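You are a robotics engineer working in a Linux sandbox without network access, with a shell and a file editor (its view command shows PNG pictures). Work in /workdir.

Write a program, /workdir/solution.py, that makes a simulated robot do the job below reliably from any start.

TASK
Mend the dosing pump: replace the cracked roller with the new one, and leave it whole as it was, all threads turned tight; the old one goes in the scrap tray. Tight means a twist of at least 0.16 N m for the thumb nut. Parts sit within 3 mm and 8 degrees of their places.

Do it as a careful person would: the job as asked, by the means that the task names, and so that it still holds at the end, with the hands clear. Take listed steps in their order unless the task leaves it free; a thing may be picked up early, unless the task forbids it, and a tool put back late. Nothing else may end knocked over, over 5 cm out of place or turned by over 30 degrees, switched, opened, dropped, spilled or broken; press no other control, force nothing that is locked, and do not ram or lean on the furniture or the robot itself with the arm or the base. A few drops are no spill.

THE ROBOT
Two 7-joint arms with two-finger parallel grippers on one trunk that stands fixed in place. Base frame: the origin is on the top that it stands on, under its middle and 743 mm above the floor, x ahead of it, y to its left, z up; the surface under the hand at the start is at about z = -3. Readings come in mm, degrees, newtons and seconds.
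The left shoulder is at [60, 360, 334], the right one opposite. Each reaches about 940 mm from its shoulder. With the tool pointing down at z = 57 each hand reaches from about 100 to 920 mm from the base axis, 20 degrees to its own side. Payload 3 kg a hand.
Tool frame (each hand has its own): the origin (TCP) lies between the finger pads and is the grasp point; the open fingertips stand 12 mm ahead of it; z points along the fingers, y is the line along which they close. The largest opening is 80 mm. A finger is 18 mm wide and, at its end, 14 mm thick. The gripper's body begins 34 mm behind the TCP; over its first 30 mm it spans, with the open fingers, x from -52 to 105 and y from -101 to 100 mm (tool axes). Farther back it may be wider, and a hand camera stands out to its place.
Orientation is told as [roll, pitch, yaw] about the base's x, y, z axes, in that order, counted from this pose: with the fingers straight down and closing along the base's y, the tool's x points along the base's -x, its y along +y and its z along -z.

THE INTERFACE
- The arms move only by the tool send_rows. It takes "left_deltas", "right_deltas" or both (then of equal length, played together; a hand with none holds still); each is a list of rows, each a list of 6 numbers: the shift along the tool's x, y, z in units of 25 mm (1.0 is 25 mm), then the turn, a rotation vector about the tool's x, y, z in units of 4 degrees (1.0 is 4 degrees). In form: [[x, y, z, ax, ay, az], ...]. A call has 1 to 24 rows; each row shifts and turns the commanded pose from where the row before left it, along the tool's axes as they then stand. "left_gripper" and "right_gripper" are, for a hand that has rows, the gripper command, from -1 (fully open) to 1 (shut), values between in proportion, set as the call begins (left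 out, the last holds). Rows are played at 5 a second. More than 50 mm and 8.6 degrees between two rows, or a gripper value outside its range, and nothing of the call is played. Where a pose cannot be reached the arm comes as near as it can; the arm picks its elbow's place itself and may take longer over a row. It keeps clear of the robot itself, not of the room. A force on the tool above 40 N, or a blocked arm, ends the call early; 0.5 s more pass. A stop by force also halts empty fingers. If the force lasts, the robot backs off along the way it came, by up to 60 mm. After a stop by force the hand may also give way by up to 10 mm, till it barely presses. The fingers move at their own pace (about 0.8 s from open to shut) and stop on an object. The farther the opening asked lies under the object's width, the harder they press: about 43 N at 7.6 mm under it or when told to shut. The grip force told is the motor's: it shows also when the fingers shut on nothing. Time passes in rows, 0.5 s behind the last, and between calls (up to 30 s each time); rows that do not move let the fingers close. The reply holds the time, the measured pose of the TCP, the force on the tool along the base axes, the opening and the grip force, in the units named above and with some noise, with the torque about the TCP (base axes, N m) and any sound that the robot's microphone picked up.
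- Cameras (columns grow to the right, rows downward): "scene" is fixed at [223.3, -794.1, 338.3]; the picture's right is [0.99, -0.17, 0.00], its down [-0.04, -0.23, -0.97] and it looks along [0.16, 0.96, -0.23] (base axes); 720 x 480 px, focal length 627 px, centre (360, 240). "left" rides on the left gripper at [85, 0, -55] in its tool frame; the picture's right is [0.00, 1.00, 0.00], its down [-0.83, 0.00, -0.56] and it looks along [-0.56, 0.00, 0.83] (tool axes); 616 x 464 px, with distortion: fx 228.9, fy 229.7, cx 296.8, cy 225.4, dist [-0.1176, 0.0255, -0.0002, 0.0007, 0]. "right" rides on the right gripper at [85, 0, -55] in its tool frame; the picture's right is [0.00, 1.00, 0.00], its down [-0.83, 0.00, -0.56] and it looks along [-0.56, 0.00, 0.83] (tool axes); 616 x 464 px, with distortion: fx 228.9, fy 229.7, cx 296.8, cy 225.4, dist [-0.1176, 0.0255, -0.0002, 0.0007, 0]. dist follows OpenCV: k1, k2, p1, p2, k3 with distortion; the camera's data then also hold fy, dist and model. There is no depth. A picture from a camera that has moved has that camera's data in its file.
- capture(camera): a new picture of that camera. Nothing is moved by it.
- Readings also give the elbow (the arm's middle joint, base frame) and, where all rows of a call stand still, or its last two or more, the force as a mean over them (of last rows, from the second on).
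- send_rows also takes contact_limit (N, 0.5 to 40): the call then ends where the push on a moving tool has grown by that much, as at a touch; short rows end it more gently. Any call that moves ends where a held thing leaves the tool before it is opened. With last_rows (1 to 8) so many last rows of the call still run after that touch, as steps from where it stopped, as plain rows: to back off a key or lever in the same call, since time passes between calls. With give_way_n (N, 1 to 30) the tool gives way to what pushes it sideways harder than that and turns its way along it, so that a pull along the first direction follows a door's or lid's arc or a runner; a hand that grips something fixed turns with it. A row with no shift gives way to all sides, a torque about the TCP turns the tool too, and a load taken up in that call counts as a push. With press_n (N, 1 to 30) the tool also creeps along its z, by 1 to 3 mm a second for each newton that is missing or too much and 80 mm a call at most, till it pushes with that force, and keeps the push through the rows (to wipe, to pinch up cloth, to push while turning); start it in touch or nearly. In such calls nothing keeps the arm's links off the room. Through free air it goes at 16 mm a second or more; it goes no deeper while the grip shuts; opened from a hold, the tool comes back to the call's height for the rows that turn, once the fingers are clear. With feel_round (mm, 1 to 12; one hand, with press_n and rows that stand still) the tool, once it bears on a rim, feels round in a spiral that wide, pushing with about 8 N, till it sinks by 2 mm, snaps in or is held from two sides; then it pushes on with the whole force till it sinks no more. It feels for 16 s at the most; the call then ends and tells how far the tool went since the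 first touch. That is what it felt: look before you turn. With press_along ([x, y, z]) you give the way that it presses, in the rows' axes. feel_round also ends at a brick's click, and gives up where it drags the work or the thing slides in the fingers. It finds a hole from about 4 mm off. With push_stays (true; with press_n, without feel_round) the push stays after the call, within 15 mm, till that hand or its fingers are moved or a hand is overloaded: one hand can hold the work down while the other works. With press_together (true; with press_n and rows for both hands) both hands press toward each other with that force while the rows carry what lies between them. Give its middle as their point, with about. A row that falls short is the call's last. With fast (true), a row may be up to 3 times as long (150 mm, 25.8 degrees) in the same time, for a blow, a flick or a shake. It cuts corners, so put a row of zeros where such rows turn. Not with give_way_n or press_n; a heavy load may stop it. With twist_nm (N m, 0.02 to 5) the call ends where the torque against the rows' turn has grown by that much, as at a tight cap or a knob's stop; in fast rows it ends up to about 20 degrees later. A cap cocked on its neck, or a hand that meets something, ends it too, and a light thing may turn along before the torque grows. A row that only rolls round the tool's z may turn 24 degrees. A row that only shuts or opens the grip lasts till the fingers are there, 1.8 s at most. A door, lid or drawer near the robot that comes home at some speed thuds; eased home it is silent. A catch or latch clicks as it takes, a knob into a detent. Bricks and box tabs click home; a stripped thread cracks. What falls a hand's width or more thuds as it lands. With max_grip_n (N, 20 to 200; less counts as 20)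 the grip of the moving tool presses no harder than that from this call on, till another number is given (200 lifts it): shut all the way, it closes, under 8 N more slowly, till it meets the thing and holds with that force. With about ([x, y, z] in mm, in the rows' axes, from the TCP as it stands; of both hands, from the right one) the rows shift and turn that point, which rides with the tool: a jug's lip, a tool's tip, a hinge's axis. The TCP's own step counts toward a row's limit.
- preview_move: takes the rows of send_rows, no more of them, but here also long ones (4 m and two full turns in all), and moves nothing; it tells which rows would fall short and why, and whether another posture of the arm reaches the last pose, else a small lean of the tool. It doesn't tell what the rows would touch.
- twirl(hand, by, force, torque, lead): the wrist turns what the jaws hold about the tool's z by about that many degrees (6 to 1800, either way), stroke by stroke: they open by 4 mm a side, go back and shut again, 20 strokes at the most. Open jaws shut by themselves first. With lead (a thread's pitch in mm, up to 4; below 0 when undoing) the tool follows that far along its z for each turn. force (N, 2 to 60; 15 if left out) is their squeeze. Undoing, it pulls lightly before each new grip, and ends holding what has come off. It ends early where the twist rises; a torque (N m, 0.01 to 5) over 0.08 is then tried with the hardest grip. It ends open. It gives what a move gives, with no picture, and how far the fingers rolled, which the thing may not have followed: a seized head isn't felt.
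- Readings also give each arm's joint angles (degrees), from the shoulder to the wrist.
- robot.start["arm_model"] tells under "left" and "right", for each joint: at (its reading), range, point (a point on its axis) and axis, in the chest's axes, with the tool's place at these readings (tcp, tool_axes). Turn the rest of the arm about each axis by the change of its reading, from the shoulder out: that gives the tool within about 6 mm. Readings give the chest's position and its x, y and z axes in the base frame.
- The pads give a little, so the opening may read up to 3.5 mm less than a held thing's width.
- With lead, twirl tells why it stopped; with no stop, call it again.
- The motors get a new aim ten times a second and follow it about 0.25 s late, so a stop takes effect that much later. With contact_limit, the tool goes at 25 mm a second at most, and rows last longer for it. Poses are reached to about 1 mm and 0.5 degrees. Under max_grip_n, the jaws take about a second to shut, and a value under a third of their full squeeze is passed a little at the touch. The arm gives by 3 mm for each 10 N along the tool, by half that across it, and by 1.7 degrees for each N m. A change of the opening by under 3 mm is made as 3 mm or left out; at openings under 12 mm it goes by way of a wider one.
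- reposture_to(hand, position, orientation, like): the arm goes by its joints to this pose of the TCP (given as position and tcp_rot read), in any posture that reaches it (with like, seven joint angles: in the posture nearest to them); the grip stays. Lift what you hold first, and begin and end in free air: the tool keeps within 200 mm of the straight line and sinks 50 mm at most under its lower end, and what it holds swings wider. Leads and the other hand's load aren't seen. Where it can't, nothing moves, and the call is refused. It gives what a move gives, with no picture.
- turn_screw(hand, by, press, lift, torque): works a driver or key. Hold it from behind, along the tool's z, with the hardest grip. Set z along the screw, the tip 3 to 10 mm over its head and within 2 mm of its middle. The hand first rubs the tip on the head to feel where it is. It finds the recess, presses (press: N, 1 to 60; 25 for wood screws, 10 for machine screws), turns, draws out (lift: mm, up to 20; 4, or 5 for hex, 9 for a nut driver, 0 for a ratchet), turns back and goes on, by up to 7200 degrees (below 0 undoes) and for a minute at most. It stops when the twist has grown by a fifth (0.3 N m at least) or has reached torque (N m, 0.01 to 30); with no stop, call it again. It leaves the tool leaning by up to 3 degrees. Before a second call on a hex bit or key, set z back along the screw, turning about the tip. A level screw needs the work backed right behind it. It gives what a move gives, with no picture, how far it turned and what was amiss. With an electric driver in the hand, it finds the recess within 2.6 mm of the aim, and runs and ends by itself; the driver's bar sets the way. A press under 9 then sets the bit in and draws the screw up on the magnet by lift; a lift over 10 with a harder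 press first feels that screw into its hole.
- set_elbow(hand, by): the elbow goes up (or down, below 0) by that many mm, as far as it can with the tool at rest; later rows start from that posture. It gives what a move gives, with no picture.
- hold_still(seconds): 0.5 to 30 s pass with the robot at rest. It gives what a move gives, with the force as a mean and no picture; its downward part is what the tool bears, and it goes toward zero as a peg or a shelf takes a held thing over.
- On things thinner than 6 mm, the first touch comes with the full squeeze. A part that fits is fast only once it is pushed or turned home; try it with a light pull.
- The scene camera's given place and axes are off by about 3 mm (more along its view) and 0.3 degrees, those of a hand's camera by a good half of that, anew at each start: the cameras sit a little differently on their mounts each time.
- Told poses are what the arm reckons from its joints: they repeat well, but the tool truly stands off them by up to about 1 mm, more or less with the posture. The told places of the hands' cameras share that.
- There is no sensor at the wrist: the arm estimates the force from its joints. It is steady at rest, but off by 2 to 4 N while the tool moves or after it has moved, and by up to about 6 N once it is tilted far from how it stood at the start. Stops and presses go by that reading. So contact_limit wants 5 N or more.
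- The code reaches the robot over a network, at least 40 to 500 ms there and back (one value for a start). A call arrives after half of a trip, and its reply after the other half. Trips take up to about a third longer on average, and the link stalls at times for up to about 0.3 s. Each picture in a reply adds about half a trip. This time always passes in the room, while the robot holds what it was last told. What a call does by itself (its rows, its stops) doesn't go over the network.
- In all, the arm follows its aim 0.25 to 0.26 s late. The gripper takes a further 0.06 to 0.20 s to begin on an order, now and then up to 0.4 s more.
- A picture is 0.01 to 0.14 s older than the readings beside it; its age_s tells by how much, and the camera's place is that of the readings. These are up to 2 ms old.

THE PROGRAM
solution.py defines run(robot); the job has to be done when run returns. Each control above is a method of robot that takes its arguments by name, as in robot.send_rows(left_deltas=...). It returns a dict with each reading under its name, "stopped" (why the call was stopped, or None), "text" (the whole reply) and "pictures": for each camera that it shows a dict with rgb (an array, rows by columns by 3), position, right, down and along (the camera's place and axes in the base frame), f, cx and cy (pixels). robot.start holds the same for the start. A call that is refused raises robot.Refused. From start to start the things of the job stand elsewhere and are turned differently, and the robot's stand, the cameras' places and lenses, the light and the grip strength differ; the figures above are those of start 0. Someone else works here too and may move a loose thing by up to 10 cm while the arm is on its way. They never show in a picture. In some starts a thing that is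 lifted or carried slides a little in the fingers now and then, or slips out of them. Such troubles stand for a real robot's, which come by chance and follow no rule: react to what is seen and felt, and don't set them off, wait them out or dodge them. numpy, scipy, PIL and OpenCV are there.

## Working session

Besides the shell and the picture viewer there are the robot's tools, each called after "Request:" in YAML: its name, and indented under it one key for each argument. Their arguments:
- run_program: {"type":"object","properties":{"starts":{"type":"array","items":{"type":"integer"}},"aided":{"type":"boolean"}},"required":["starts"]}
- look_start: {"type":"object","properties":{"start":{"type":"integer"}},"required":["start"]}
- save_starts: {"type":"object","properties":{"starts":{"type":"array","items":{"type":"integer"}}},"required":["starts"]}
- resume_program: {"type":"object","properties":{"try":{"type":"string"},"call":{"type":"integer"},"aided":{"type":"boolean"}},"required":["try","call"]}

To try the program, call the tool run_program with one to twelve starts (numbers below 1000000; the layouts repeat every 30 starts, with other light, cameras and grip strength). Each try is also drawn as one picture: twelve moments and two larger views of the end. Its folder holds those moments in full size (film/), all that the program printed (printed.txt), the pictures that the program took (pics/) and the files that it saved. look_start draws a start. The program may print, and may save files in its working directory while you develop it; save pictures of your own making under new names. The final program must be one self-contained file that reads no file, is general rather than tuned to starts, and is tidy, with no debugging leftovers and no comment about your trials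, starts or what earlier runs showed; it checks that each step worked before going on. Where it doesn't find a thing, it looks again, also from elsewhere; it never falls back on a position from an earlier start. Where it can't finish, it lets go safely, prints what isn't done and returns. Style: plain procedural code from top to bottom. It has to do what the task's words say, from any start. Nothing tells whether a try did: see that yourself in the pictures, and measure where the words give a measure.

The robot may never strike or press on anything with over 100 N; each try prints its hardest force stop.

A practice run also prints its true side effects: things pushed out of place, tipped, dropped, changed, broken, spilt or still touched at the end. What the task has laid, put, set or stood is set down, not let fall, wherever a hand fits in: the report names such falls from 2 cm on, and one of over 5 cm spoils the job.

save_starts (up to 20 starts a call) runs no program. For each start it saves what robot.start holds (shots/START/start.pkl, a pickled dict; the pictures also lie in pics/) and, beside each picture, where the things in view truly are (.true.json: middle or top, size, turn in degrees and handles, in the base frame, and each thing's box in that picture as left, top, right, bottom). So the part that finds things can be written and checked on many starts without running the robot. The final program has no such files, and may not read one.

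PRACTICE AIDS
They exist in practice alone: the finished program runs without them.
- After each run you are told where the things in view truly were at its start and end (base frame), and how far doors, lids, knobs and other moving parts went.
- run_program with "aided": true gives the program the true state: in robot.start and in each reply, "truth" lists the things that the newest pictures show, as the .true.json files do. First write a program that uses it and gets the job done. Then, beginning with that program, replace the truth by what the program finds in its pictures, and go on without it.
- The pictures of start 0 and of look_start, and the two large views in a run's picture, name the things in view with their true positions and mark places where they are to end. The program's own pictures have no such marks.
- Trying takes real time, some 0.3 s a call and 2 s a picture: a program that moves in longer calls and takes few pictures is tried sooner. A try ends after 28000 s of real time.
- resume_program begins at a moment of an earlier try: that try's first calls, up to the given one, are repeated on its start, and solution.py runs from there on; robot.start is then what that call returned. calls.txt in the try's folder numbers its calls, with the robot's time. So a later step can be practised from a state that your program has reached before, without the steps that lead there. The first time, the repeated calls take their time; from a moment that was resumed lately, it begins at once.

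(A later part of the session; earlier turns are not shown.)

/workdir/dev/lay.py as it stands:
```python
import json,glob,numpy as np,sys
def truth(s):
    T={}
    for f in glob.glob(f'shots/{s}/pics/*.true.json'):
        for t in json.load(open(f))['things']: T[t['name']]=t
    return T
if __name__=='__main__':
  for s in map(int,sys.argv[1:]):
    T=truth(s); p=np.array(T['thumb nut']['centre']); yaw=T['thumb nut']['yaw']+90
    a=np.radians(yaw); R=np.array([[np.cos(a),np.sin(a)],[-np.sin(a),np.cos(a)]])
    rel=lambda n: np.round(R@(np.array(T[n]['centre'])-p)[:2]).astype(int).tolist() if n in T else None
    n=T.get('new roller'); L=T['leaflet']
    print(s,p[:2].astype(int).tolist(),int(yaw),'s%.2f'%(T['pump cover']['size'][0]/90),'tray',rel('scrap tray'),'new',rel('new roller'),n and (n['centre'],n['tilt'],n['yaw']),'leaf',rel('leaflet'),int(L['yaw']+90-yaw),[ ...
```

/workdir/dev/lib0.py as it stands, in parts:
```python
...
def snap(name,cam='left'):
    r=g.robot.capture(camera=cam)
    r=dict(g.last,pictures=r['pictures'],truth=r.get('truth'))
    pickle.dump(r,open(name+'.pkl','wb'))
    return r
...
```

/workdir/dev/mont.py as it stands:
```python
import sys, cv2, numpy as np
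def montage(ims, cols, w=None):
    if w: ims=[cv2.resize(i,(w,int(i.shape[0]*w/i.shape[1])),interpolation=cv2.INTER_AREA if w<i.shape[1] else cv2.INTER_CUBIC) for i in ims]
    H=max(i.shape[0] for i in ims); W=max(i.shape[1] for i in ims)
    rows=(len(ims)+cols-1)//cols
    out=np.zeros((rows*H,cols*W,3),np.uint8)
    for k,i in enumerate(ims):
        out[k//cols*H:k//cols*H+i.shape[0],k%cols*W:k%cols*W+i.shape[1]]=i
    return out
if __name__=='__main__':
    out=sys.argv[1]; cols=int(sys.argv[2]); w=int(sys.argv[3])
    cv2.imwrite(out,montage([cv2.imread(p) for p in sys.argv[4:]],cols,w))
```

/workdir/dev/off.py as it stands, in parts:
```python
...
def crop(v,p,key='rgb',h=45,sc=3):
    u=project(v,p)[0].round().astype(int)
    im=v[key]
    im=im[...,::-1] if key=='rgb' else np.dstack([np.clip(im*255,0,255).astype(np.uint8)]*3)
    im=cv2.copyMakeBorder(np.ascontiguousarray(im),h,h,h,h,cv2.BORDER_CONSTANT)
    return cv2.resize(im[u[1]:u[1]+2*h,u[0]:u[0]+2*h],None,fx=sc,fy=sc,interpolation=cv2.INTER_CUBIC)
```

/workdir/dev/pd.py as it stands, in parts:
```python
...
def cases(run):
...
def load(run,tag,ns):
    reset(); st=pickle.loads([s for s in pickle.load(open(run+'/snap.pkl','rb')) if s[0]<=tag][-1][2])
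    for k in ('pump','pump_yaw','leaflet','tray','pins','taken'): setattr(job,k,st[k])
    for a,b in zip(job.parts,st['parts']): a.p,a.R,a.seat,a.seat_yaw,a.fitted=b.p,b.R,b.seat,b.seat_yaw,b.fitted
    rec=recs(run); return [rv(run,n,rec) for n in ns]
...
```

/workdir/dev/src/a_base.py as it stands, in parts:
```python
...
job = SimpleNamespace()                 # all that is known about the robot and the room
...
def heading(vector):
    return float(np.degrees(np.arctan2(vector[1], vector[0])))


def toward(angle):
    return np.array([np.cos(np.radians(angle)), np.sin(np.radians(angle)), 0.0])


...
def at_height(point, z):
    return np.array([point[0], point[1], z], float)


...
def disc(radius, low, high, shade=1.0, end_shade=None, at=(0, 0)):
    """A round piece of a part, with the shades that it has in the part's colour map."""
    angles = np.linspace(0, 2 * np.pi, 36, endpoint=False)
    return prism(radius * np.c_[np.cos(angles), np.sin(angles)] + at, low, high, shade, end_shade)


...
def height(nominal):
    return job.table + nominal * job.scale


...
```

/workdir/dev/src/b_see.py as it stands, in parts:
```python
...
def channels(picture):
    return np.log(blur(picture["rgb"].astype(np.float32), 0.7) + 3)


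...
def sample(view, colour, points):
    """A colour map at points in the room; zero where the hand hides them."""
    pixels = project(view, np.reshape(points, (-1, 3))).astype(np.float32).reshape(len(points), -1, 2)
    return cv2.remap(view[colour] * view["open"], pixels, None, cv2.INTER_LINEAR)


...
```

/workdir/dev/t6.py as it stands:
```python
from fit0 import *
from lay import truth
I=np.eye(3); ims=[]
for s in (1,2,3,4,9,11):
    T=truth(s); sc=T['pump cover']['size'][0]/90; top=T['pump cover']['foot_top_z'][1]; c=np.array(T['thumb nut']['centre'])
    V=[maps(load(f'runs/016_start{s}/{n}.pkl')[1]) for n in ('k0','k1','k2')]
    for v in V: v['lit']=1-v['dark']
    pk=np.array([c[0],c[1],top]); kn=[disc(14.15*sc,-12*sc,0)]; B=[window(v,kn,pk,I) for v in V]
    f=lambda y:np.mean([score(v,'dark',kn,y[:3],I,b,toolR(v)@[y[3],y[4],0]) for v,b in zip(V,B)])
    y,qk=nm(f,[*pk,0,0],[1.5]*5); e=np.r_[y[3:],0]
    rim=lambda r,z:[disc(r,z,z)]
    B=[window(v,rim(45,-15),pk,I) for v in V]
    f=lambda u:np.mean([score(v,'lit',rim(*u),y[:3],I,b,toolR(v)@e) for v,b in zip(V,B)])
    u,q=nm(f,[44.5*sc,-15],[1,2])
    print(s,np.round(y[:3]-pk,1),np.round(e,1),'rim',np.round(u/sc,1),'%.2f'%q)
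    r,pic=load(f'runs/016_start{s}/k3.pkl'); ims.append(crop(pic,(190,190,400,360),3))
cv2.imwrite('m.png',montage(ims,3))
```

```bash
cd /workdir/dev && python sd.py 040 2>&1 | head -60; cat pd.py; cat /tmp/t6.py; cat lg.sh; cat src/z_harness.py
```

```text
040_start100 OK clock 495.8 cpu 18 
   DROP rotor plate: x (439,-23,-2 t0/0)
040_start101 FAIL clock 590.4 cpu 27 
   DROP cracked roller: x (210,32,8 t90/90) (210,32,8 t90/90) !the arm falls short of its aim x !the arm falls short of its aim !the cracked roller is nowhere to be seen !the arm falls short of its aim !the cracked roller is nowhere to be seen !the arm falls short of its aim (335,248,8 t90/90) !the arm falls short of its aim !the scrap tray is nowhere to be seen !the arm falls short of its aim x !the arm falls short of its aim !the cracked roller is nowhere to be seen !the arm falls short of its aim (335,249,8 t90/90) !the arm falls short of its aim !the scrap tray is nowhere to be seen !the arm falls short of its aim (335,247,8 t90/90) !the arm falls short of its aim !the scrap tray is nowhere to be seen
040_start102 FAIL clock 1682.7 cpu 97 FORCE40 
   DROP thumb nut: x x x x x x x (173,114,3 t18/0) 
   DROP rotor plate: x (370,161,3 t180/180) 
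   DROP cracked roller: x x x x x x x x x !the cracked roller is nowhere to be seen x x x x !the cracked roller is nowhere to be seen x x (354,156,6 t0/0) x (354,156,6 t0/0) !the fingers have missed the cracked roller x x x x x x x x !the cracked roller is nowhere to be seen x x x x !the cracked roller is nowhere to be seen x x x x x x !the cracked roller is nowhere to be seen x x x !the cracked roller is nowhere to be seen
040_start103 OK clock 515.0 cpu 23 
   DROP rotor plate: x (568,-23,4 t0/0) 
   DROP cracked roller: x (407,24,7 t90/90) (407,24,7 t90/90) (341,-152,7 t90/90)
040_start104 FAIL clock 1039.3 cpu 123 
   DROP thumb nut: x x x x x x x x x x !the thumb nut is nowhere to be seen x x x x x x !the thumb nut is nowhere to be seen x x x x x x !the thumb nut is nowhere to be seen x x x x x x !the thumb nut is nowhere to be seen x x x x x x !the thumb nut is nowhere to be seen x x x x x x !the thumb nut is nowhere to be seen x x x x x x !the thumb nut is nowhere to be seen
040_start105 FAIL clock 907.6 cpu 131 
   DROP thumb nut: x x x x x x x x x !the thumb nut is nowhere to be seen x x x x x x !the thumb nut is nowhere to be seen x x x x x x !the thumb nut is nowhere to be seen x x x x x !the thumb nut is nowhere to be seen x x x x x x !the thumb nut is nowhere to be seen x x x x x !the thumb nut is nowhere to be seen x x x x x !the thumb nut is nowhere to be seen
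040_start106 FAIL clock 744.5 cpu 50 
   DROP rotor plate: x (290,-133,8 t180/180) 
   DROP cracked roller: x x !the cracked roller is nowhere to be seen x x !the cracked roller is nowhere to be seen x x !the cracked roller is nowhere to be seen x !the cracked roller is nowhere to be seen x !the cracked roller is nowhere to be seen x x !the cracked roller is nowhere to be seen x x !the cracked roller is nowhere to be seen
040_start107 OK clock 473.1 cpu 20 
   DROP rotor plate: (344,115,78 t0/0) (344,114,78 t0/0)
# pd.py pattern [part] : replays pin_down fits offline against the truth
import sys,re
exec(open('/workdir/dev/off.py').read())
from multiprocessing import Pool
cv2.setNumThreads(1)
NM={'cover':'pump cover'}
def cases(run):
    L=open(run+'/log.txt').read().split('\n'); out=[]; tag=0
    for i,l in enumerate(L):
        m=re.search(r'@(\d+)$',l)
        if m: tag=int(m[1])
        m=re.match(r'\s*> exact_pose (.*?) \[view.*?\] (\[.*?\]) (\S+)',l)
        if m:
            ns=[int(x[1]) for x in [re.search(r'\. pic (\d+)',k) for k in L[max(0,i-40):i]] if x][-3:]
            old=[k.strip() for k in L[i:i+40] if '< exact_pose' in k][0]
            out.append((run,m[1],np.array(eval(m[2])),float(m[3]),ns,tag,old))
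    return out
def load(run,tag,ns):
    reset(); st=pickle.loads([s for s in pickle.load(open(run+'/snap.pkl','rb')) if s[0]<=tag][-1][2])
    for k in ('pump','pump_yaw','leaflet','tray','pins','taken'): setattr(job,k,st[k])
    for a,b in zip(job.parts,st['parts']): a.p,a.R,a.seat,a.seat_yaw,a.fitted=b.p,b.R,b.seat,b.seat_yaw,b.fitted
    rec=recs(run); return [rv(run,n,rec) for n in ns]
def one(c):
    run,name,pt,sup,ns,tag,old=c
    vs=load(run,tag,ns); part=[p for p in job.parts if p.name==name][0]
    t0=time.process_time(); p,R,l=exact_pose(part,vs,pt,sup,14); dt=time.process_time()-t0
    t=vs[-1]['truth'].get(NM.get(name,name))
    pts=job.scale*part.rims@R.T+p; mid=(pts.min(0)+pts.max(0))/2 if name!='rotor plate' else p
    err=mid-t['centre']
    return run.split('/')[-1],name,ns[0],err.round(1).tolist(),round(tilt_of(R[:,2])),t['tilt'],np.round(l,2).tolist(),round(dt,1),old[-38:]
if __name__=='__main__':
    cs=[c for r in sorted(glob.glob('/workdir/runs/'+sys.argv[1])) if glob.glob(r+'/snap.pkl') for c in cases(r) if len(sys.argv)<3 or sys.argv[2] in c[1]]
    res=Pool(2).map(one,cs,1); pickle.dump(res,open('/tmp/pd.pkl','wb'))
    print(len(res),'cases; mean time',np.mean([r[7] for r in res]))
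    for r in res:
        tt=min(r[5],180-r[5]) if 'roller' in r[1] else r[5]
        if norm(r[3])>(7.5 if 'plate' in r[1] else 3.5) or abs(r[4]-tt)>7 or len(sys.argv)>3: print(*r)
exec(open('/workdir/dev/pd.py').read().split("if __name__")[0])
c=[c for c in cases('/workdir/runs/040_start106') if 'cracked' in c[1]][0]
vs=load(c[0],c[5],c[4]); p=np.array([294,-31,66.])
print(vs[-1]['truth']['cracked roller'])
ims=[np.hstack([crop(v,p,k,h=70,sc=3) for v in vs]) for k in ('rgb','brown')]
cv2.imwrite('/tmp/m.png',np.vstack(ims))
r=exact_pose(job.old,vs,p,55,14); print(r[0],tilt_of(r[1][:,2]),heading(r[1][:,2]),r[2])
#!/bin/bash
# lg.sh run from_pattern nlines
grep -v -E "\. pic|> refine|< refine" runs/$1/log.txt | sed -e 's/; the commanded pose now.*got"/"/; s/stopped in row \([0-9]*\) (left hand): the force on the tool changed by as much as was asked/TOUCH r\1/; s/send_ //; s/contact_limit/cl/; s/left_gripper/g/; s/^ *//' | awk -v p="$2" -v n=$3 -v k=${4:-1} '$0~p{c++} c>=k{print; if(++m>=n) exit}' | cut -c1-${5:-230}


# ================= practice harness (not in the final file)
import pickle as _pk, time as _time, traceback as _tb, sys as _sys, functools as _ft
_L = open('log.txt', 'w'); _T = {}; _REC = []; _SNAP = []; _N = SimpleNamespace(all=0, calls=0, pics=0, depth=0, clock=0)
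def _log(*a):
    _L.write('  ' * _N.depth + ' '.join(str(x) for x in a) + '\n'); _L.flush()
def _r(x, n=1): return np.round(np.asarray(x, float), n).tolist()
_NAMES = {'cover': 'pump cover'}
def _truth_origin(part):
    t = _T.get(_NAMES.get(part.name, part.name))
    if not t: return None
    c = np.array(t['centre'])
    if part.name == 'cover' and t['tilt'] < 20: c[2] = t['foot_top_z'][1] - 6 * job.scale
    if part.name == 'rotor plate': c = c - 4.2 * job.scale * toward(t['yaw'] - 90)
    return c, t['tilt'], t['yaw']
class _Proxy:
    def __init__(s, robot):
        s._r = robot; s.start = robot.start; s.Refused = robot.Refused
    def __getattr__(s, name):
        def call(**kw):
            r = getattr(s._r, name)(**kw)
            _N.all += 1
            if name != 'preview_move': _N.calls += 1
            for t in r.get('truth') or []: _T[t['name']] = t
            rec = {k: v for k, v in r.items() if k != 'pictures'}
            if name == 'capture':
                _N.pics += 1
                pic = dict(r['pictures'][job.arm.name]); cv2.imwrite('v%03d.png' % _N.pics, pic.pop('rgb')[..., ::-1]); rec['pic'] = pic; rec['n'] = _N.pics
                rec['R'] = measured()[1]; rec['width'] = job.reply[job.arm.name + '_width']; rec['tcp'] = measured()[0]
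                rec['state'] = dict(arm=job.arm.name, white=job.arm.white, table_tint=job.arm.table_tint, camera_error=job.arm.camera_error.copy(), scale=job.scale, table=job.table)
                _log('. pic', _N.pics, 'call', _N.calls)
            elif name == 'preview_move':
                if 'short' in r['text']: _log('. preview', len(kw[job.arm.name + '_deltas']), r['text'][:130].replace('\n', ' '))
            else:
                _N.clock = r['clock']
                ex = [l for l in r['text'].split('\n') if not l.startswith(('left_', 'right_', 'chest', 'clock', 'left joints', 'right joints', 'stops so far', 'head pan'))]
                o = {k.split('_')[-1]: round(float(v), 2) for k, v in kw.items() if np.isscalar(v) and k != 'hand'}
                h = ''
                if job.held and r.get('truth') and any(t['name'] == _NAMES.get(job.held.name, job.held.name) for t in r['truth']):
                    c, ti, ya = _truth_origin(job.held); R = Rotation.from_euler('xyz', r[job.arm.name + '_tcp_rot'], degrees=True).as_matrix() @ TOOL_DOWN
                    h = 'HOLD %s err %s tilt %s' % (job.held.name, _r(R.T @ (c - r[job.arm.name + '_position']) - job.hold.p), ti)
                _log('. %d %.0fs' % (_N.calls, r['clock']), job.arm.name[0].upper(), name[:5], len(kw.get(job.arm.name + '_deltas', [])), o or '', r[job.arm.name + '_position'], r[job.arm.name + '_tcp_rot'], 'q%s' % _r(r[job.arm.name + '_joint angles'], 0)[:3] if abs(r[job.arm.name + '_joint angles'][2]) > 40 else '', 'F', _r(r.get(job.arm.name + '_mean force', r[job.arm.name + '_contact_force']), 0), 'w', r[job.arm.name + '_width'], 'T%s' % r[job.arm.name + '_ft_torque'][2] if name == 'hold_still' or 'twist_nm' in kw else '', ex or '', h)
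            _REC.append((name, rec))
            return r
        return call
def _fmt(a):
    if isinstance(a, SimpleNamespace): return getattr(a, 'name', 'ns')
    if isinstance(a, np.ndarray): return str(_r(a)) if a.size <= 6 else 'R(t%.1f y%.1f)' % (tilt_of(a[:, 2]), heading(a[:, 0])) if a.shape == (3, 3) else 'arr'
    if isinstance(a, (list, tuple)): return '[' + ','.join(_fmt(x) for x in a[:4]) + ']'
    if isinstance(a, dict): return 'view'
    if isinstance(a, float): return '%.2f' % a
    return getattr(a, '__name__', str(a))
def _trace(name):
    f = globals()[name]
    @_ft.wraps(f)
    def g(*a, **k):
        tag = ''
        if _N.depth == 0 or name in ('feed_on', 'pick_up', 'lay_aside', 'locate', 'check_seated'):
            st = {k: v for k, v in job.__dict__.items() if k not in ('robot', 'reply')}
            _SNAP.append((_N.all, name, _pk.dumps(st))); tag = '@%d' % _N.all
        _log('>', name, *[_fmt(x) for x in a], tag); _N.depth += 1; t0 = _time.process_time()
        try:
            out = f(*a, **k)
        except Trouble as e:
            _log('!! TROUBLE', e); raise
        finally:
            _N.depth -= 1
        extra = ''
        part = a[0] if a and isinstance(a[0], SimpleNamespace) else job.cover if name in ('sight_knob', 'survey') else None
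        if part is not None and part.p is not None and name in ('pin_down', 'note_seat', 'sight_knob', 'survey', 'check_seated', 'bring_over_seat', 'feed_on') and _truth_origin(part):
            c, ti, ya = _truth_origin(part); extra = 'EST %s %s err %s truetilt %s' % (part.name, _r(part.p), _r(part.p - c), ti)
        if name in ('sight_knob', 'survey'): extra += ' scale %.3f table %.1f cam %s' % (job.scale, job.table, _r(job.arm.camera_error))
        if out is not None or extra: _log('<', name, _fmt(out), extra)
        return out
    globals()[name] = g
for _n in _TRACED: _trace(_n)
_run = run
def run(robot):
    proxy = _Proxy(robot)
    try:
        _before(proxy)
        _resumed(proxy) if _resumed else _run(proxy)
    except Exception:
        _log(_tb.format_exc()); print(_tb.format_exc()[-700:])
    print('clock', _N.clock, 'cpu %.0f' % _time.process_time())
    _pk.dump(_REC, open('rec.pkl', 'wb')); _pk.dump(_SNAP, open('snap.pkl', 'wb'))
_resumed = None
```

```bash
cd /workdir/dev && ./lg.sh 040_start104 "DROP" 50 1 200; cat off.py; python - <<'E'
import pickle
for r in ('040_start104','040_start105','040_start102','040_start101'):
    rec=pickle.load(open(f'/workdir/runs/{r}/rec.pkl','rb'))
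    T={}
    for n,x in rec:
        for t in x.get('truth') or []: T[t['name']]=t
    print(r,{k:(v['centre'],v['tilt']) for k,v in T.items() if k in('thumb nut','cracked roller','rotor plate','dosing pump','pump')})
E
```

```text
## DROP thumb nut [342.6, -4.7, 142.9]
. 91 281s L 1 {'gripper': -0.12} [342.7, -4.4, 143.1] [-0.2, -6.8, 44.5]  F [1.0, -2.0, -0.0] w 45.1   
. 92 282s L hold_ 0 {'seconds': 1.0} [342.7, -4.4, 143.0] [-0.2, -6.8, 44.5]  F [1.0, -1.0, -0.0] w 45.1 T0.03  
. 93 284s L 1 {'gripper': 1.0} [342.6, -4.4, 143.0] [-0.2, -6.8, 44.5]  F [1.0, -1.0, -0.0] w 0.0   
!! TROUBLE the thumb nut has slipped (test)
> draw_back @94
. 94 285s L 1 {'gripper': 0.65} [342.6, -4.4, 142.9] [-0.2, -6.8, 44.5]  F [1.0, -1.0, -0.0] w 14.0   
. 95 287s L 10  [343.2, -4.2, 173.3] [0.1, -6.5, 44.4]  F [2.0, -1.0, 1.0] w 14.0   
> take_nut_off @96
> locate thumb nut @96
> pin_down thumb nut [342.6, -4.7, 54.1] 
. 96 289s L 7  [428.6, 59.8, 173.4] [0.0, 0.5, -0.5]  F [-0.0, -1.0, 2.0] w 14.0   
. 97 290s L 2  [428.1, 59.9, 129.9] [0.0, 0.4, -0.3]  F [2.0, 0.0, 3.0] w 14.0   
. 99 292s L 1  [428.0, 60.1, 135.5] [0.0, 0.4, -0.3]  F [1.0, -2.0, 0.0] w 14.0   
. 100 293s L 4  [427.9, -70.1, 135.1] [0.2, 0.5, -0.3]  F [1.0, -0.0, 1.0] w 14.0   
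. 102 294s L 2  [428.2, -4.4, 135.7] [-0.2, 0.3, -0.3]  F [1.0, -3.0, 2.0] w 14.0   
. 103 295s L 1  [428.2, -5.0, 129.8] [0.0, 0.4, -0.3]  F [2.0, -0.0, 2.0] w 14.0   
> exact_pose thumb nut [view,view,view] [342.6, -4.7, 54.1] 46.62 14 
< exact_pose [[346.8, -13.2, 68.4],R(t90.0 y84.5),[0.22,0.16,0.18]] 
< pin_down False EST thumb nut [342.6, -4.7, 54.1] err [-0.4, -3.7, -45.9] truetilt 0
. 105 299s L 3  [428.2, -4.7, 224.8] [0.0, 0.3, -0.3]  F [2.0, -1.0, -0.0] w 14.0   
. 106 300s L 4  [401.8, 60.3, 225.5] [-0.4, 22.2, -0.1]  F [1.0, -1.0, -1.0] w 14.0   
. 108 302s L 4  [399.8, -71.0, 221.8] [0.5, 22.3, -0.3]  F [0.0, -1.0, -1.0] w 14.0   
. 110 304s L 2  [401.3, -3.4, 224.9] [-0.3, 21.9, 0.2]  F [0.0, -1.0, -0.0] w 14.0   
> sightings thumb nut [view,view,view] 
< sightings [[282.8, -227.9, 9.0],[358.3, -237.6, 11.6],[269.7, -301.1, 12.6],[272.4, -321.5, 15.4]] 
> pin_down thumb nut [282.8, -227.9, 9.0] 
. 112 307s L 5  [366.9, -163.3, 222.9] [0.0, 0.1, 0.1]  F [2.0, -0.0, 2.0] w 14.0   
. 113 309s L 5  [368.6, -162.5, 84.2] [0.1, -0.3, -0.4]  F [1.0, -1.0, 1.0] w 14.0   
. 115 311s L 4  [368.1, -291.9, 83.1] [0.1, -0.3, -0.3]  F [2.0, -1.0, 0.0] w 14.0   
. 117 313s L 2  [368.5, -227.8, 83.3] [0.1, -0.3, -0.4]  F [0.0, -2.0, 0.0] w 14.0   
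> exact_pose thumb nut [view,view,view] [282.8, -227.9, 9.0] -3.10 14 
< exact_pose [[288.8, -223.7, 12.7],R(t90.0 y-98.0),[0.30,0.29,0.33]] 
< pin_down False 
> pin_down thumb nut [358.3, -237.6, 11.6] 
. 119 316s L 4  [367.7, -227.9, 206.6] [0.1, -0.3, -0.3]  F [0.0, -1.0, -1.0] w 14.0   
. 120 318s L 3  [443.7, -173.9, 206.9] [0.0, -0.2, -0.3]  F [1.0, -1.0, 1.0] w 14.0   
. 122 320s L 4  [443.1, -302.4, 206.6] [0.1, -0.3, -0.3]  F [1.0, -1.0, -0.0] w 14.0   
. 123 322s L 4  [444.0, -301.1, 87.0] [0.1, -0.3, -0.3]  F [1.0, 0.0, -0.0] w 14.0   
. 125 323s L 3  [443.6, -303.4, 164.7] [0.1, 0.2, 0.2]  F [0.0, -2.0, 0.0] w 14.0   
. 126 325s L 2  [443.4, -239.6, 164.1] [0.1, 0.2, 0.2]  F [0.0, -1.0, 1.0] w 14.0   
> exact_pose thumb nut [view,view,view] [358.3, -237.6, 11.6] -3.10 14 
< exact_pose [[358.8, -241.1, 19.2],R(t90.0 y172.1),[0.44,0.48,0.48]] 
< pin_down False 
> pin_down thumb nut [269.7, -301.1, 12.6] 
. 128 328s L 3  [354.5, -235.6, 164.5] [0.0, -0.4, 0.2]  F [1.0, -2.0, -0.0] w 14.0   
. 129 330s L 3  [354.5, -235.3, 87.6] [0.1, -0.3, 0.2]  F [1.0, -1.0, 0.0] w 14.0   
. 131 332s L 4  [354.2, -364.6, 87.8] [0.3, -0.2, 0.2]  F [2.0, 0.0, 1.0] w 14.0   
. 133 333s L 2  [354.8, -301.2, 87.1] [-0.5, -0.1, -0.5]  F [1.0, -2.0, 1.0] w 14.0   
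> exact_pose thumb nut [view,view,view] [269.7, -301.1, 12.6] -3.10 14 
import sys,pickle,time,glob,json,numpy as np,cv2
sys.path.insert(0,'/workdir/dev')
from mont import montage
from lay import truth
for f in sorted(glob.glob('/workdir/dev/src/[a-y]_*.py')): exec(compile(open(f).read(),f,'exec'))
def reset():
    job.__dict__.clear(); job.scale=1.0; job.table=0.0; job.arms=[make_arm('left',1),make_arm('right',-1)]; job.arm=job.main=job.arms[0]; job.held=None; job.tray=None; job.pins=[]; job.leaflet=[]; job.pump=None; job.failed_grips=[]; make_parts()
def pv(path):
    r=pickle.load(open(path,'rb')); pic=list(r['pictures'].values())[0]
    R=Rotation.from_euler('xyz',r['left_tcp_rot'],degrees=True).as_matrix()@TOOL_DOWN
    if job.arm.white is None: learn_colours(pic)
    v=make_view(pic,R,r['left_width']); v['truth']={t['name']:t for t in r.get('truth') or []}; v['tcp']=np.array(r['left_position']); return v
def overlay(part,v,p,R,sc=3,m=14):
    a=window(part,v,p,R,m)
    if a is None: return np.zeros((10,10,3),np.uint8)
    im=cv2.resize(v['rgb'][a][...,::-1].copy(),None,fx=sc,fy=sc,interpolation=cv2.INTER_CUBIC)
    for c,_,_ in part.pieces:
        uv=(project(v,job.scale*c@R.T+p)-(a[1].start,a[0].start)+.5)*sc-.5
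        cv2.polylines(im,[cv2.convexHull((uv*16).astype(np.int32))],True,(0,255,0),1,cv2.LINE_AA,4)
    return im
def recs(run):
    return pickle.load(open(run+'/rec.pkl','rb'))
def rv(run,n,rec=None):
    rec=rec or recs(run)
    T={}
    for name,r in rec:
        for t in r.get('truth') or []: T[t['name']]=t
        if name=='capture' and r['n']==n: break
    pic=dict(r['pic'],rgb=cv2.imread(f'{run}/v{n:03d}.png')[...,::-1].copy())
    st=r['state']; job.arm=job.arms[st.get('arm')=='right']
    if st['white'] is None: learn_colours(pic)
    else: job.arm.white,job.arm.table_tint=st['white'],st['table_tint']
    job.arm.camera_error,job.scale,job.table=st['camera_error'],st['scale'],st['table']
    v=make_view(pic,r['R'],r['width']); v['truth']=dict(T); v['tcp']=r['tcp']; return v
def crop(v,p,key='rgb',h=45,sc=3):
    u=project(v,p)[0].round().astype(int)
    im=v[key]
    im=im[...,::-1] if key=='rgb' else np.dstack([np.clip(im*255,0,255).astype(np.uint8)]*3)
    im=cv2.copyMakeBorder(np.ascontiguousarray(im),h,h,h,h,cv2.BORDER_CONSTANT)
    return cv2.resize(im[u[1]:u[1]+2*h,u[0]:u[0]+2*h],None,fx=sc,fy=sc,interpolation=cv2.INTER_CUBIC)
040_start104 {'rotor plate': ([338.0, 0.0, 80.0], 0), 'thumb nut': ([343.0, -1.0, 100.0], 0), 'cracked roller': ([324.0, 1.0, 61.0], 0)}
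040_start105 {'rotor plate': ([312.0, 59.0, 77.0], 0), 'thumb nut': ([317.0, 59.0, 98.0], 0), 'cracked roller': ([298.0, 60.0, 58.0], 0)}
040_start102 {'rotor plate': ([371.0, 171.0, 2.0], 180), 'thumb nut': ([172.0, 115.0, 2.0], 0), 'cracked roller': ([-398.0, -152.0, -735.0], 0)}
040_start101 {'rotor plate': ([327.0, 242.0, 5.0], 0), 'thumb nut': ([236.0, -28.0, 5.0], 0), 'cracked roller': ([209.0, 32.0, 7.0], 90)}
```

```bash
cd /workdir/dev && cat > /tmp/t7.py <<'E'
exec(open('/workdir/dev/pd.py').read().split("if __name__")[0])
c=[c for c in cases('/workdir/runs/040_start106') if 'cracked' in c[1]][0]
vs=load(c[0],c[5],c[4]); p=np.array([294,-31,66.])
print(vs[-1]['truth']['cracked roller'])
for v in vs:
    logs=channels(v); r,g,b=(logs-job.arm.white).transpose(2,0,1)
    v['rg']=(r-g); v['gb']=(g-b); v['li']=v['light']/2+0.5
ims=[np.hstack([crop(v,p,k,h=55,sc=3) for v in vs]) for k in ('rgb','brown','rg','gb','li')]
cv2.imwrite('/tmp/m.png',np.vstack(ims))
E
python /tmp/t7.py
```

```text
{'name': 'cracked roller', 'centre': [294.0, -31.0, 66.0], 'size': [20.0, 20.0, 22.0], 'yaw': -119.0, 'tilt': 26, 'foot_top_z': [52.0, 81.0]}
```

View /tmp/m.png

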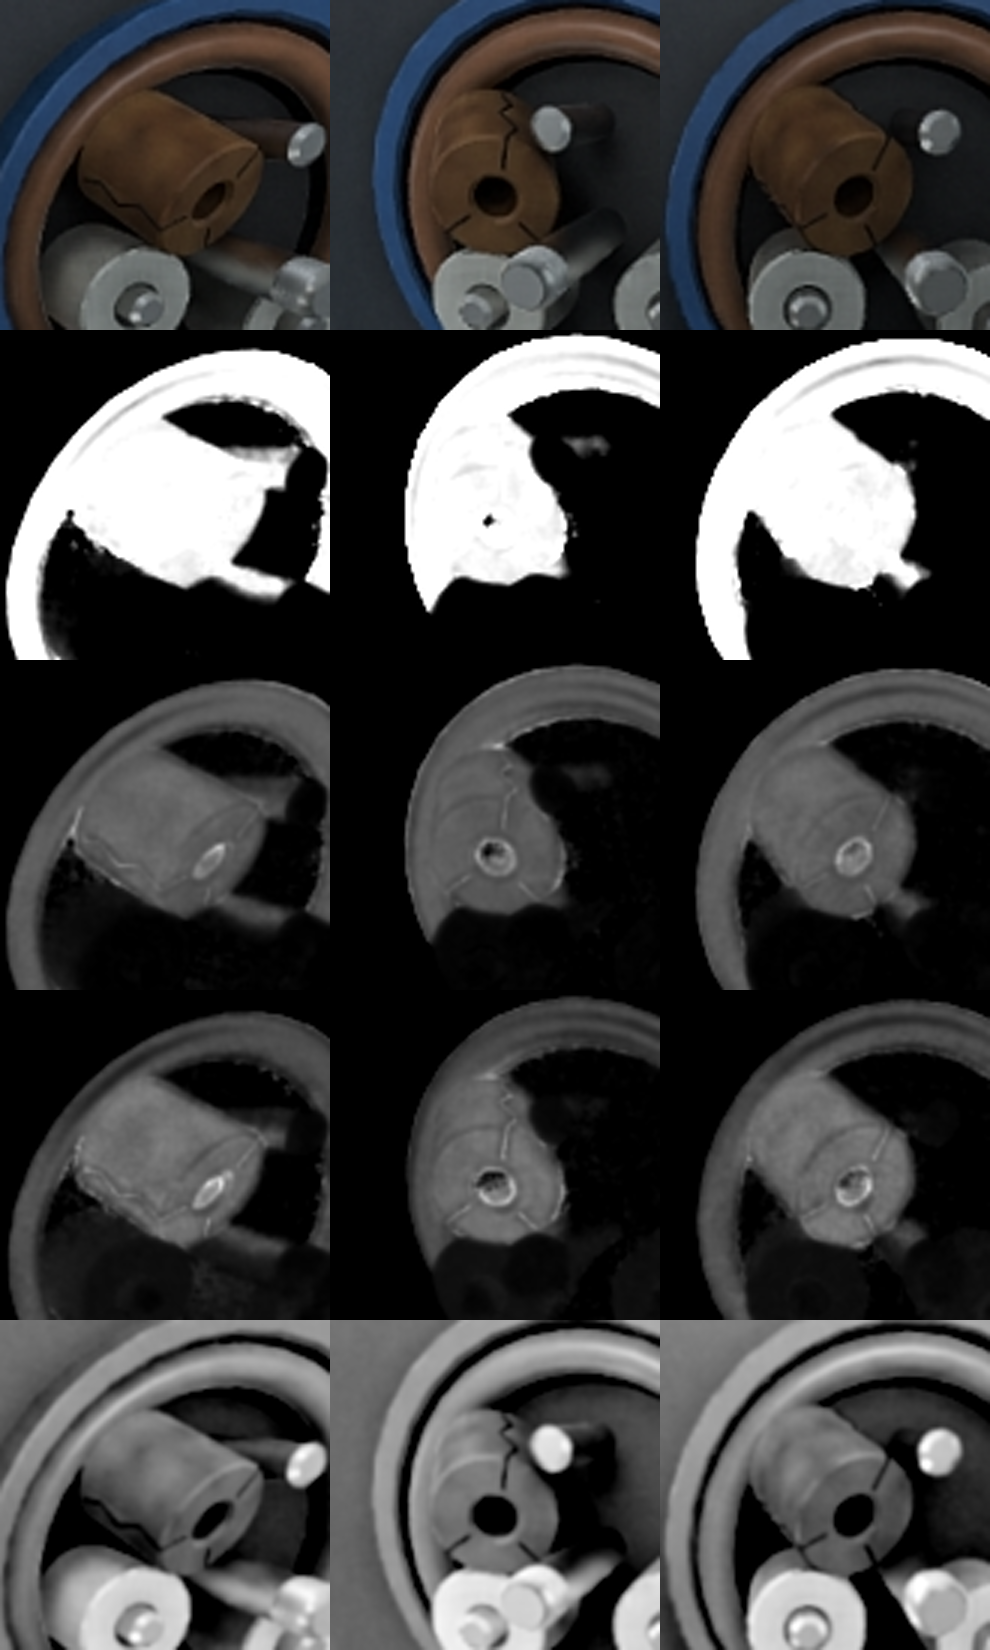

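```bash
cd /workdir/dev && cat > /tmp/t8.py <<'E'
exec(open('/workdir/dev/pd.py').read().split("if __name__")[0])
for run in sorted(glob.glob('/workdir/runs/03[68]_*'))+sorted(glob.glob('/workdir/runs/03[0-4]_*'))[:14]:
    if not glob.glob(run+'/snap.pkl'): continue
    L=open(run+'/log.txt').read().split('\n')
    idx=[i for i,l in enumerate(L) if l.startswith('> find_cracked_roller')]
    if not idx: continue
    i=idx[0]; ns=[int(x[1]) for x in [re.search(r'\. pic (\d+)',k) for k in L[i:i+40]] if x][:3]
    j=[k for k,l in enumerate(L) if l.startswith('> scrap_cracked')][0]
    tag=int(re.search(r'@(\d+)',L[j])[1])
    try: vs=load(run,tag,ns)
    except Exception as e: print(run,e); continue
    out=[]
    for v in vs:
        logs=channels(v); r,g,b=(logs-job.arm.white).transpose(2,0,1)
        v['rg']=(r-g); v['gb']=(g-b)
    face=job.scale*disc(7,11,11)[0][None]+job.old.seat
    a=heading(job.old.seat-job.pump)
    tube=np.array([[at_height(job.pump+31*job.scale*toward(a+d),height(59)) for d in list(range(-70,-45,3))+list(range(45,70,3))]])
    f=lambda k,P:np.mean([np.median(sample(v,k,P)) for v in vs[-1:]])
    print(run.split('/')[-1],'roller %.2f %.2f r%.2f l%.2f'%(f('rg',face),f('gb',face),f('gb',face)/f('rg',face),f('light',face)),' tube %.2f %.2f r%.2f l%.2f'%(f('rg',tube),f('gb',tube),f('gb',tube)/f('rg',tube),f('light',tube)))
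E
python /tmp/t8.py
```

```text
036_start100 roller 0.39 0.21 r0.55 l0.07  tube 0.40 0.28 r0.70 l-0.12
036_start101 roller 0.30 0.33 r1.09 l0.37  tube 0.40 0.39 r0.98 l0.27
036_start102 roller 0.32 0.32 r0.99 l0.34  tube 0.41 0.26 r0.64 l0.27
036_start103 roller 0.26 0.45 r1.73 l0.09  tube 0.36 0.31 r0.87 l0.15
036_start104 roller 0.31 0.41 r1.30 l0.27  tube 0.47 0.42 r0.91 l-0.11
036_start105 roller 0.31 0.13 r0.41 l0.16  tube 0.33 0.42 r1.27 l0.06
036_start106 roller 0.31 0.32 r1.03 l0.09  tube 0.36 0.30 r0.82 l-0.01
036_start107 roller 0.27 0.40 r1.46 l0.17  tube 0.30 0.47 r1.58 l-0.00
036_start108 roller 0.30 0.23 r0.78 l0.21  tube 0.50 0.32 r0.64 l0.20
036_start109 roller 0.27 0.25 r0.95 l0.38  tube 0.34 0.43 r1.27 l0.09
036_start110 roller 0.30 0.22 r0.76 l0.23  tube 0.45 0.30 r0.67 l0.03
036_start111 roller 0.31 0.34 r1.09 l0.13  tube 0.35 0.32 r0.90 l0.06
038_start110 roller 0.30 0.22 r0.73 l0.25  tube 0.44 0.30 r0.68 l0.02
038_start112 roller 0.31 0.50 r1.63 l0.39  tube 0.50 0.35 r0.71 l0.12
038_start113 roller 0.36 0.38 r1.05 l0.11  tube 0.39 0.42 r1.08 l-0.12
038_start114 roller 0.26 0.25 r0.97 l0.09  tube 0.28 0.50 r1.75 l-0.17
038_start115 roller 0.25 0.32 r1.32 l0.42  tube 0.32 0.30 r0.93 l0.24
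038_start116 roller 0.26 0.29 r1.12 l0.12  tube 0.39 0.39 r0.99 l-0.03
038_start117 roller 0.23 0.34 r1.47 l0.14  tube 0.30 0.48 r1.59 l-0.01
038_start118 roller 0.26 0.43 r1.65 l0.30  tube 0.35 0.52 r1.50 l0.00
038_start119 roller 0.30 0.25 r0.86 l0.15  tube 0.34 0.32 r0.93 l0.06
038_start120 roller 0.28 0.40 r1.44 l0.35  tube 0.42 0.51 r1.21 l0.30
038_start121 roller 0.29 0.43 r1.48 l0.26  tube 0.38 0.72 r1.91 l0.10
038_start122 roller 0.36 0.25 r0.69 l0.37  tube 0.33 0.36 r1.09 l0.24
030_start11 roller 0.33 0.19 r0.58 l0.40  tube 0.47 0.25 r0.53 l0.21
030_start19 roller 0.26 0.28 r1.11 l0.35  tube 0.35 0.51 r1.48 l0.11
030_start24 roller 0.26 0.39 r1.50 l0.21  tube 0.40 0.42 r1.05 l-0.03
030_start25 roller 0.35 0.34 r0.95 l0.27  tube 0.32 0.45 r1.41 l0.02
030_start27 roller 0.25 0.21 r0.84 l0.25  tube 0.36 0.21 r0.57 l0.16
030_start28 roller 0.29 0.33 r1.12 l0.07  tube 0.37 0.31 r0.84 l-0.09
030_start8 roller 0.34 0.31 r0.91 l0.10  tube 0.38 0.42 r1.11 l-0.08
030_start9 roller 0.24 0.29 r1.24 l0.37  tube 0.27 0.40 r1.50 l0.13
032_start1 roller 0.27 0.25 r0.94 l0.48  tube 0.31 0.46 r1.48 l0.15
032_start14 roller 0.27 0.42 r1.59 l0.27  tube 0.32 0.52 r1.62 l0.04
032_start16 roller 0.31 0.40 r1.29 l0.23  tube 0.41 0.50 r1.23 l0.11
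032_start17 roller 0.32 0.51 r1.57 l0.28  tube 0.41 0.38 r0.91 l0.21
032_start20 roller 0.29 0.22 r0.77 l0.18  tube 0.40 0.28 r0.71 l0.10
```

```bash
cd /workdir/dev && cp -r src src_bak5 && ./lg.sh 040_start101 "choose_grip cracked" 60 2 210
```

```text
> choose_grip cracked roller 
< choose_grip [[[205.5, 27.7, 14.7],44.33,-30.00],17.26,31.26] 
. 185 396s R 1  [295.3, 32.3, 101.4] [0.1, 0.1, 0.5]  F [-2.0, 1.0, -1.0] w 31.1   
. 186 400s R 8  [190.3, 13.0, 101.0] [-0.2, -30.1, 44.8]  F [0.0, 1.0, 0.0] w 31.1   
. 187 402s R 2  [191.4, 13.3, 51.4] [-0.2, -30.1, 44.5]  F [0.0, 3.0, 0.0] w 31.1   
. 188 402s R 1  [193.8, 16.1, 44.7] [-0.2, -30.0, 44.6]  F [-1.0, 1.0, -0.0] w 31.1   
. 189 403s R 1  [192.8, 15.9, 44.8] [-0.1, -30.0, 44.6]  F [-2.0, 1.0, -1.0] w 31.1   
. 190 404s R 1  [194.0, 15.7, 44.7] [-0.1, -30.0, 44.1] q[124.0, 35.0, -42.0] F [-0.0, 1.0, -1.0] w 31.1   
. 191 405s R 1  [194.0, 15.6, 44.6] [-0.1, -30.0, 44.1] q[124.0, 35.0, -42.0] F [-0.0, 1.0, -1.0] w 31.1   
> still_there cracked roller 
< still_there True 
. 193 407s R 12 {'limit': 7.0} [196.1, 18.9, 40.2] [-0.1, -30.0, 44.1]  F [-1.0, 0.0, -2.0] w 31.1  ['right hand out of reach, approached as far as the arm can: row 3 (row 3: joint 6 at its end (1 is at the sho
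!! TROUBLE the arm falls short of its aim
!! TROUBLE the arm falls short of its aim
> draw_back @197
. 194 410s R 10  [196.3, 18.4, 70.3] [-0.1, -30.0, 44.1] q[123.0, 27.0, -41.0] F [0.0, -1.0, 0.0] w 31.1   
> scrap_cracked_roller @198
> locate cracked roller @198
> pin_down cracked roller [209.5, 31.6, 7.7] 
> straighten_arm 
. 195 413s R 8  [197.1, 18.8, 163.6] [0.3, -29.8, 44.0] q[163.0, 31.0, -102.0] F [-1.0, -2.0, -1.0] w 31.1  ['right hand out of reach, approached as far as the arm can: row 3 (row 3: joint 1, 7 at its end (1 is
> edge_homeward 
. 196 415s R 6  [248.5, -11.6, 193.4] [-0.1, -30.1, 43.7] q[159.0, 32.0, -111.0] F [-0.0, 0.0, -0.0] w 31.1   
. 197 416s R 5  [249.4, -11.7, 212.6] [-0.1, -30.1, 44.2] q[158.0, 40.0, -111.0] F [-0.0, 1.0, -2.0] w 31.1  ['right hand out of reach, approached as far as the arm can: row 1 (row 1: joint 6, 7 at its end (1 i
> edge_homeward 
. 198 418s R 6  [309.7, -12.8, 241.6] [0.2, -30.5, 44.1] q[148.0, 32.0, -111.0] F [0.0, -2.0, -1.0] w 31.1   
. 199 419s R 4  [309.7, -12.9, 241.5] [0.2, -30.5, 44.1] q[148.0, 32.0, -111.0] F [0.0, -2.0, -1.0] w 31.1  ['right hand out of reach, approached as far as the arm can: row 1 (row 1: joint 6, 7 at its end (1 is
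!! TROUBLE the arm falls short of its aim
> straighten_arm 
. 201 421s R 4  [310.2, -13.9, 245.0] [0.6, -30.9, 43.9] q[148.0, 32.0, -112.0] F [0.0, -1.0, -2.0] w 31.1  ['right hand out of reach, approached as far as the arm can: row 1 (row 1: joint 6, 7 at its end (1 is
!! TROUBLE the arm falls short of its aim
> straighten_arm 
. 203 422s R 3  [310.5, -13.5, 248.1] [0.2, -31.2, 44.6] q[150.0, 32.0, -113.0] F [-1.0, -0.0, -2.0] w 31.1  ['right hand out of reach, approached as far as the arm can: row 1 (row 1: joint 6, 7 at its end (1 i
!! TROUBLE the arm falls short of its aim
> exact_pose cracked roller [view,view,view] [209.5, 31.6, 7.7] -1.70 14 
< exact_pose [[209.5, 31.6, 8.6],R(t0.0 y0.0),[0.00,0.00,0.00]] 
< pin_down False EST cracked roller [209.5, 31.6, 7.7] err [0.5, -0.4, 0.7] truetilt 90
> straighten_arm 
. 205 423s R 3  [310.4, -14.8, 250.8] [0.5, -31.6, 44.5] q[150.0, 32.0, -114.0] F [-1.0, 1.0, -2.0] w 31.1  ['right hand out of reach, approached as far as the arm can: row 1 (row 1: joint 6, 7 at its end (1 is
!! TROUBLE the arm falls short of its aim
> straighten_arm 
. 207 425s R 3  [311.2, -15.0, 254.6] [0.6, -31.6, 44.4] q[151.0, 32.0, -115.0] F [-2.0, 1.0, -1.0] w 31.1  ['right hand out of reach, approached as far as the arm can: row 1 (row 1: joint 6, 7 at its end (1 is
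!! TROUBLE the arm falls short of its aim
> straighten_arm 
. 209 426s R 3  [311.8, -15.0, 257.4] [0.5, -32.3, 44.5] q[152.0, 32.0, -116.0] F [-2.0, 1.0, -1.0] w 31.1  ['right hand out of reach, approached as far as the arm can: row 1 (row 1: joint 6, 7 at its end (1 is
!! TROUBLE the arm falls short of its aim
> sightings cracked roller [view,view,view] 
< sightings [] 
> straighten_arm 
. 211 428s R 3  [311.9, -15.6, 260.3] [0.4, -32.3, 45.0] q[152.0, 32.0, -116.0] F [-1.0, -0.0, -0.0] w 31.1  ['right hand out of reach, approached as far as the arm can: row 1 (row 1: joint 6, 7 at its end (1 i
!! TROUBLE the arm falls short of its aim
> straighten_arm 
. 213 429s R 3  [312.1, -16.5, 262.9] [0.5, -32.3, 44.9] q[153.0, 32.0, -117.0] F [-1.0, 0.0, -0.0] w 31.1  ['right hand out of reach, approached as far as the arm can: row 1 (row 1: joint 6, 7 at its end (1 is
!! TROUBLE the arm falls short of its aim
> straighten_arm 
. 215 430s R 3  [312.1, -16.7, 266.0] [0.4, -33.0, 45.0] q[154.0, 32.0, -118.0] F [1.0, -1.0, -1.0] w 31.1  ['right hand out of reach, approached as far as the arm can: row 1 (row 1: joint 6, 7 at its end (1 is
!! TROUBLE the arm falls short of its aim
> straighten_arm 
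. 217 432s R 3  [312.8, -17.6, 270.0] [0.5, -33.1, 45.0] q[155.0, 32.0, -119.0] F [-0.0, -0.0, -1.0] w 31.1  ['right hand out of reach, approached as far as the arm can: row 1 (row 1: joint 6, 7 at its end (1 i
!! TROUBLE the arm falls short of its aim
```

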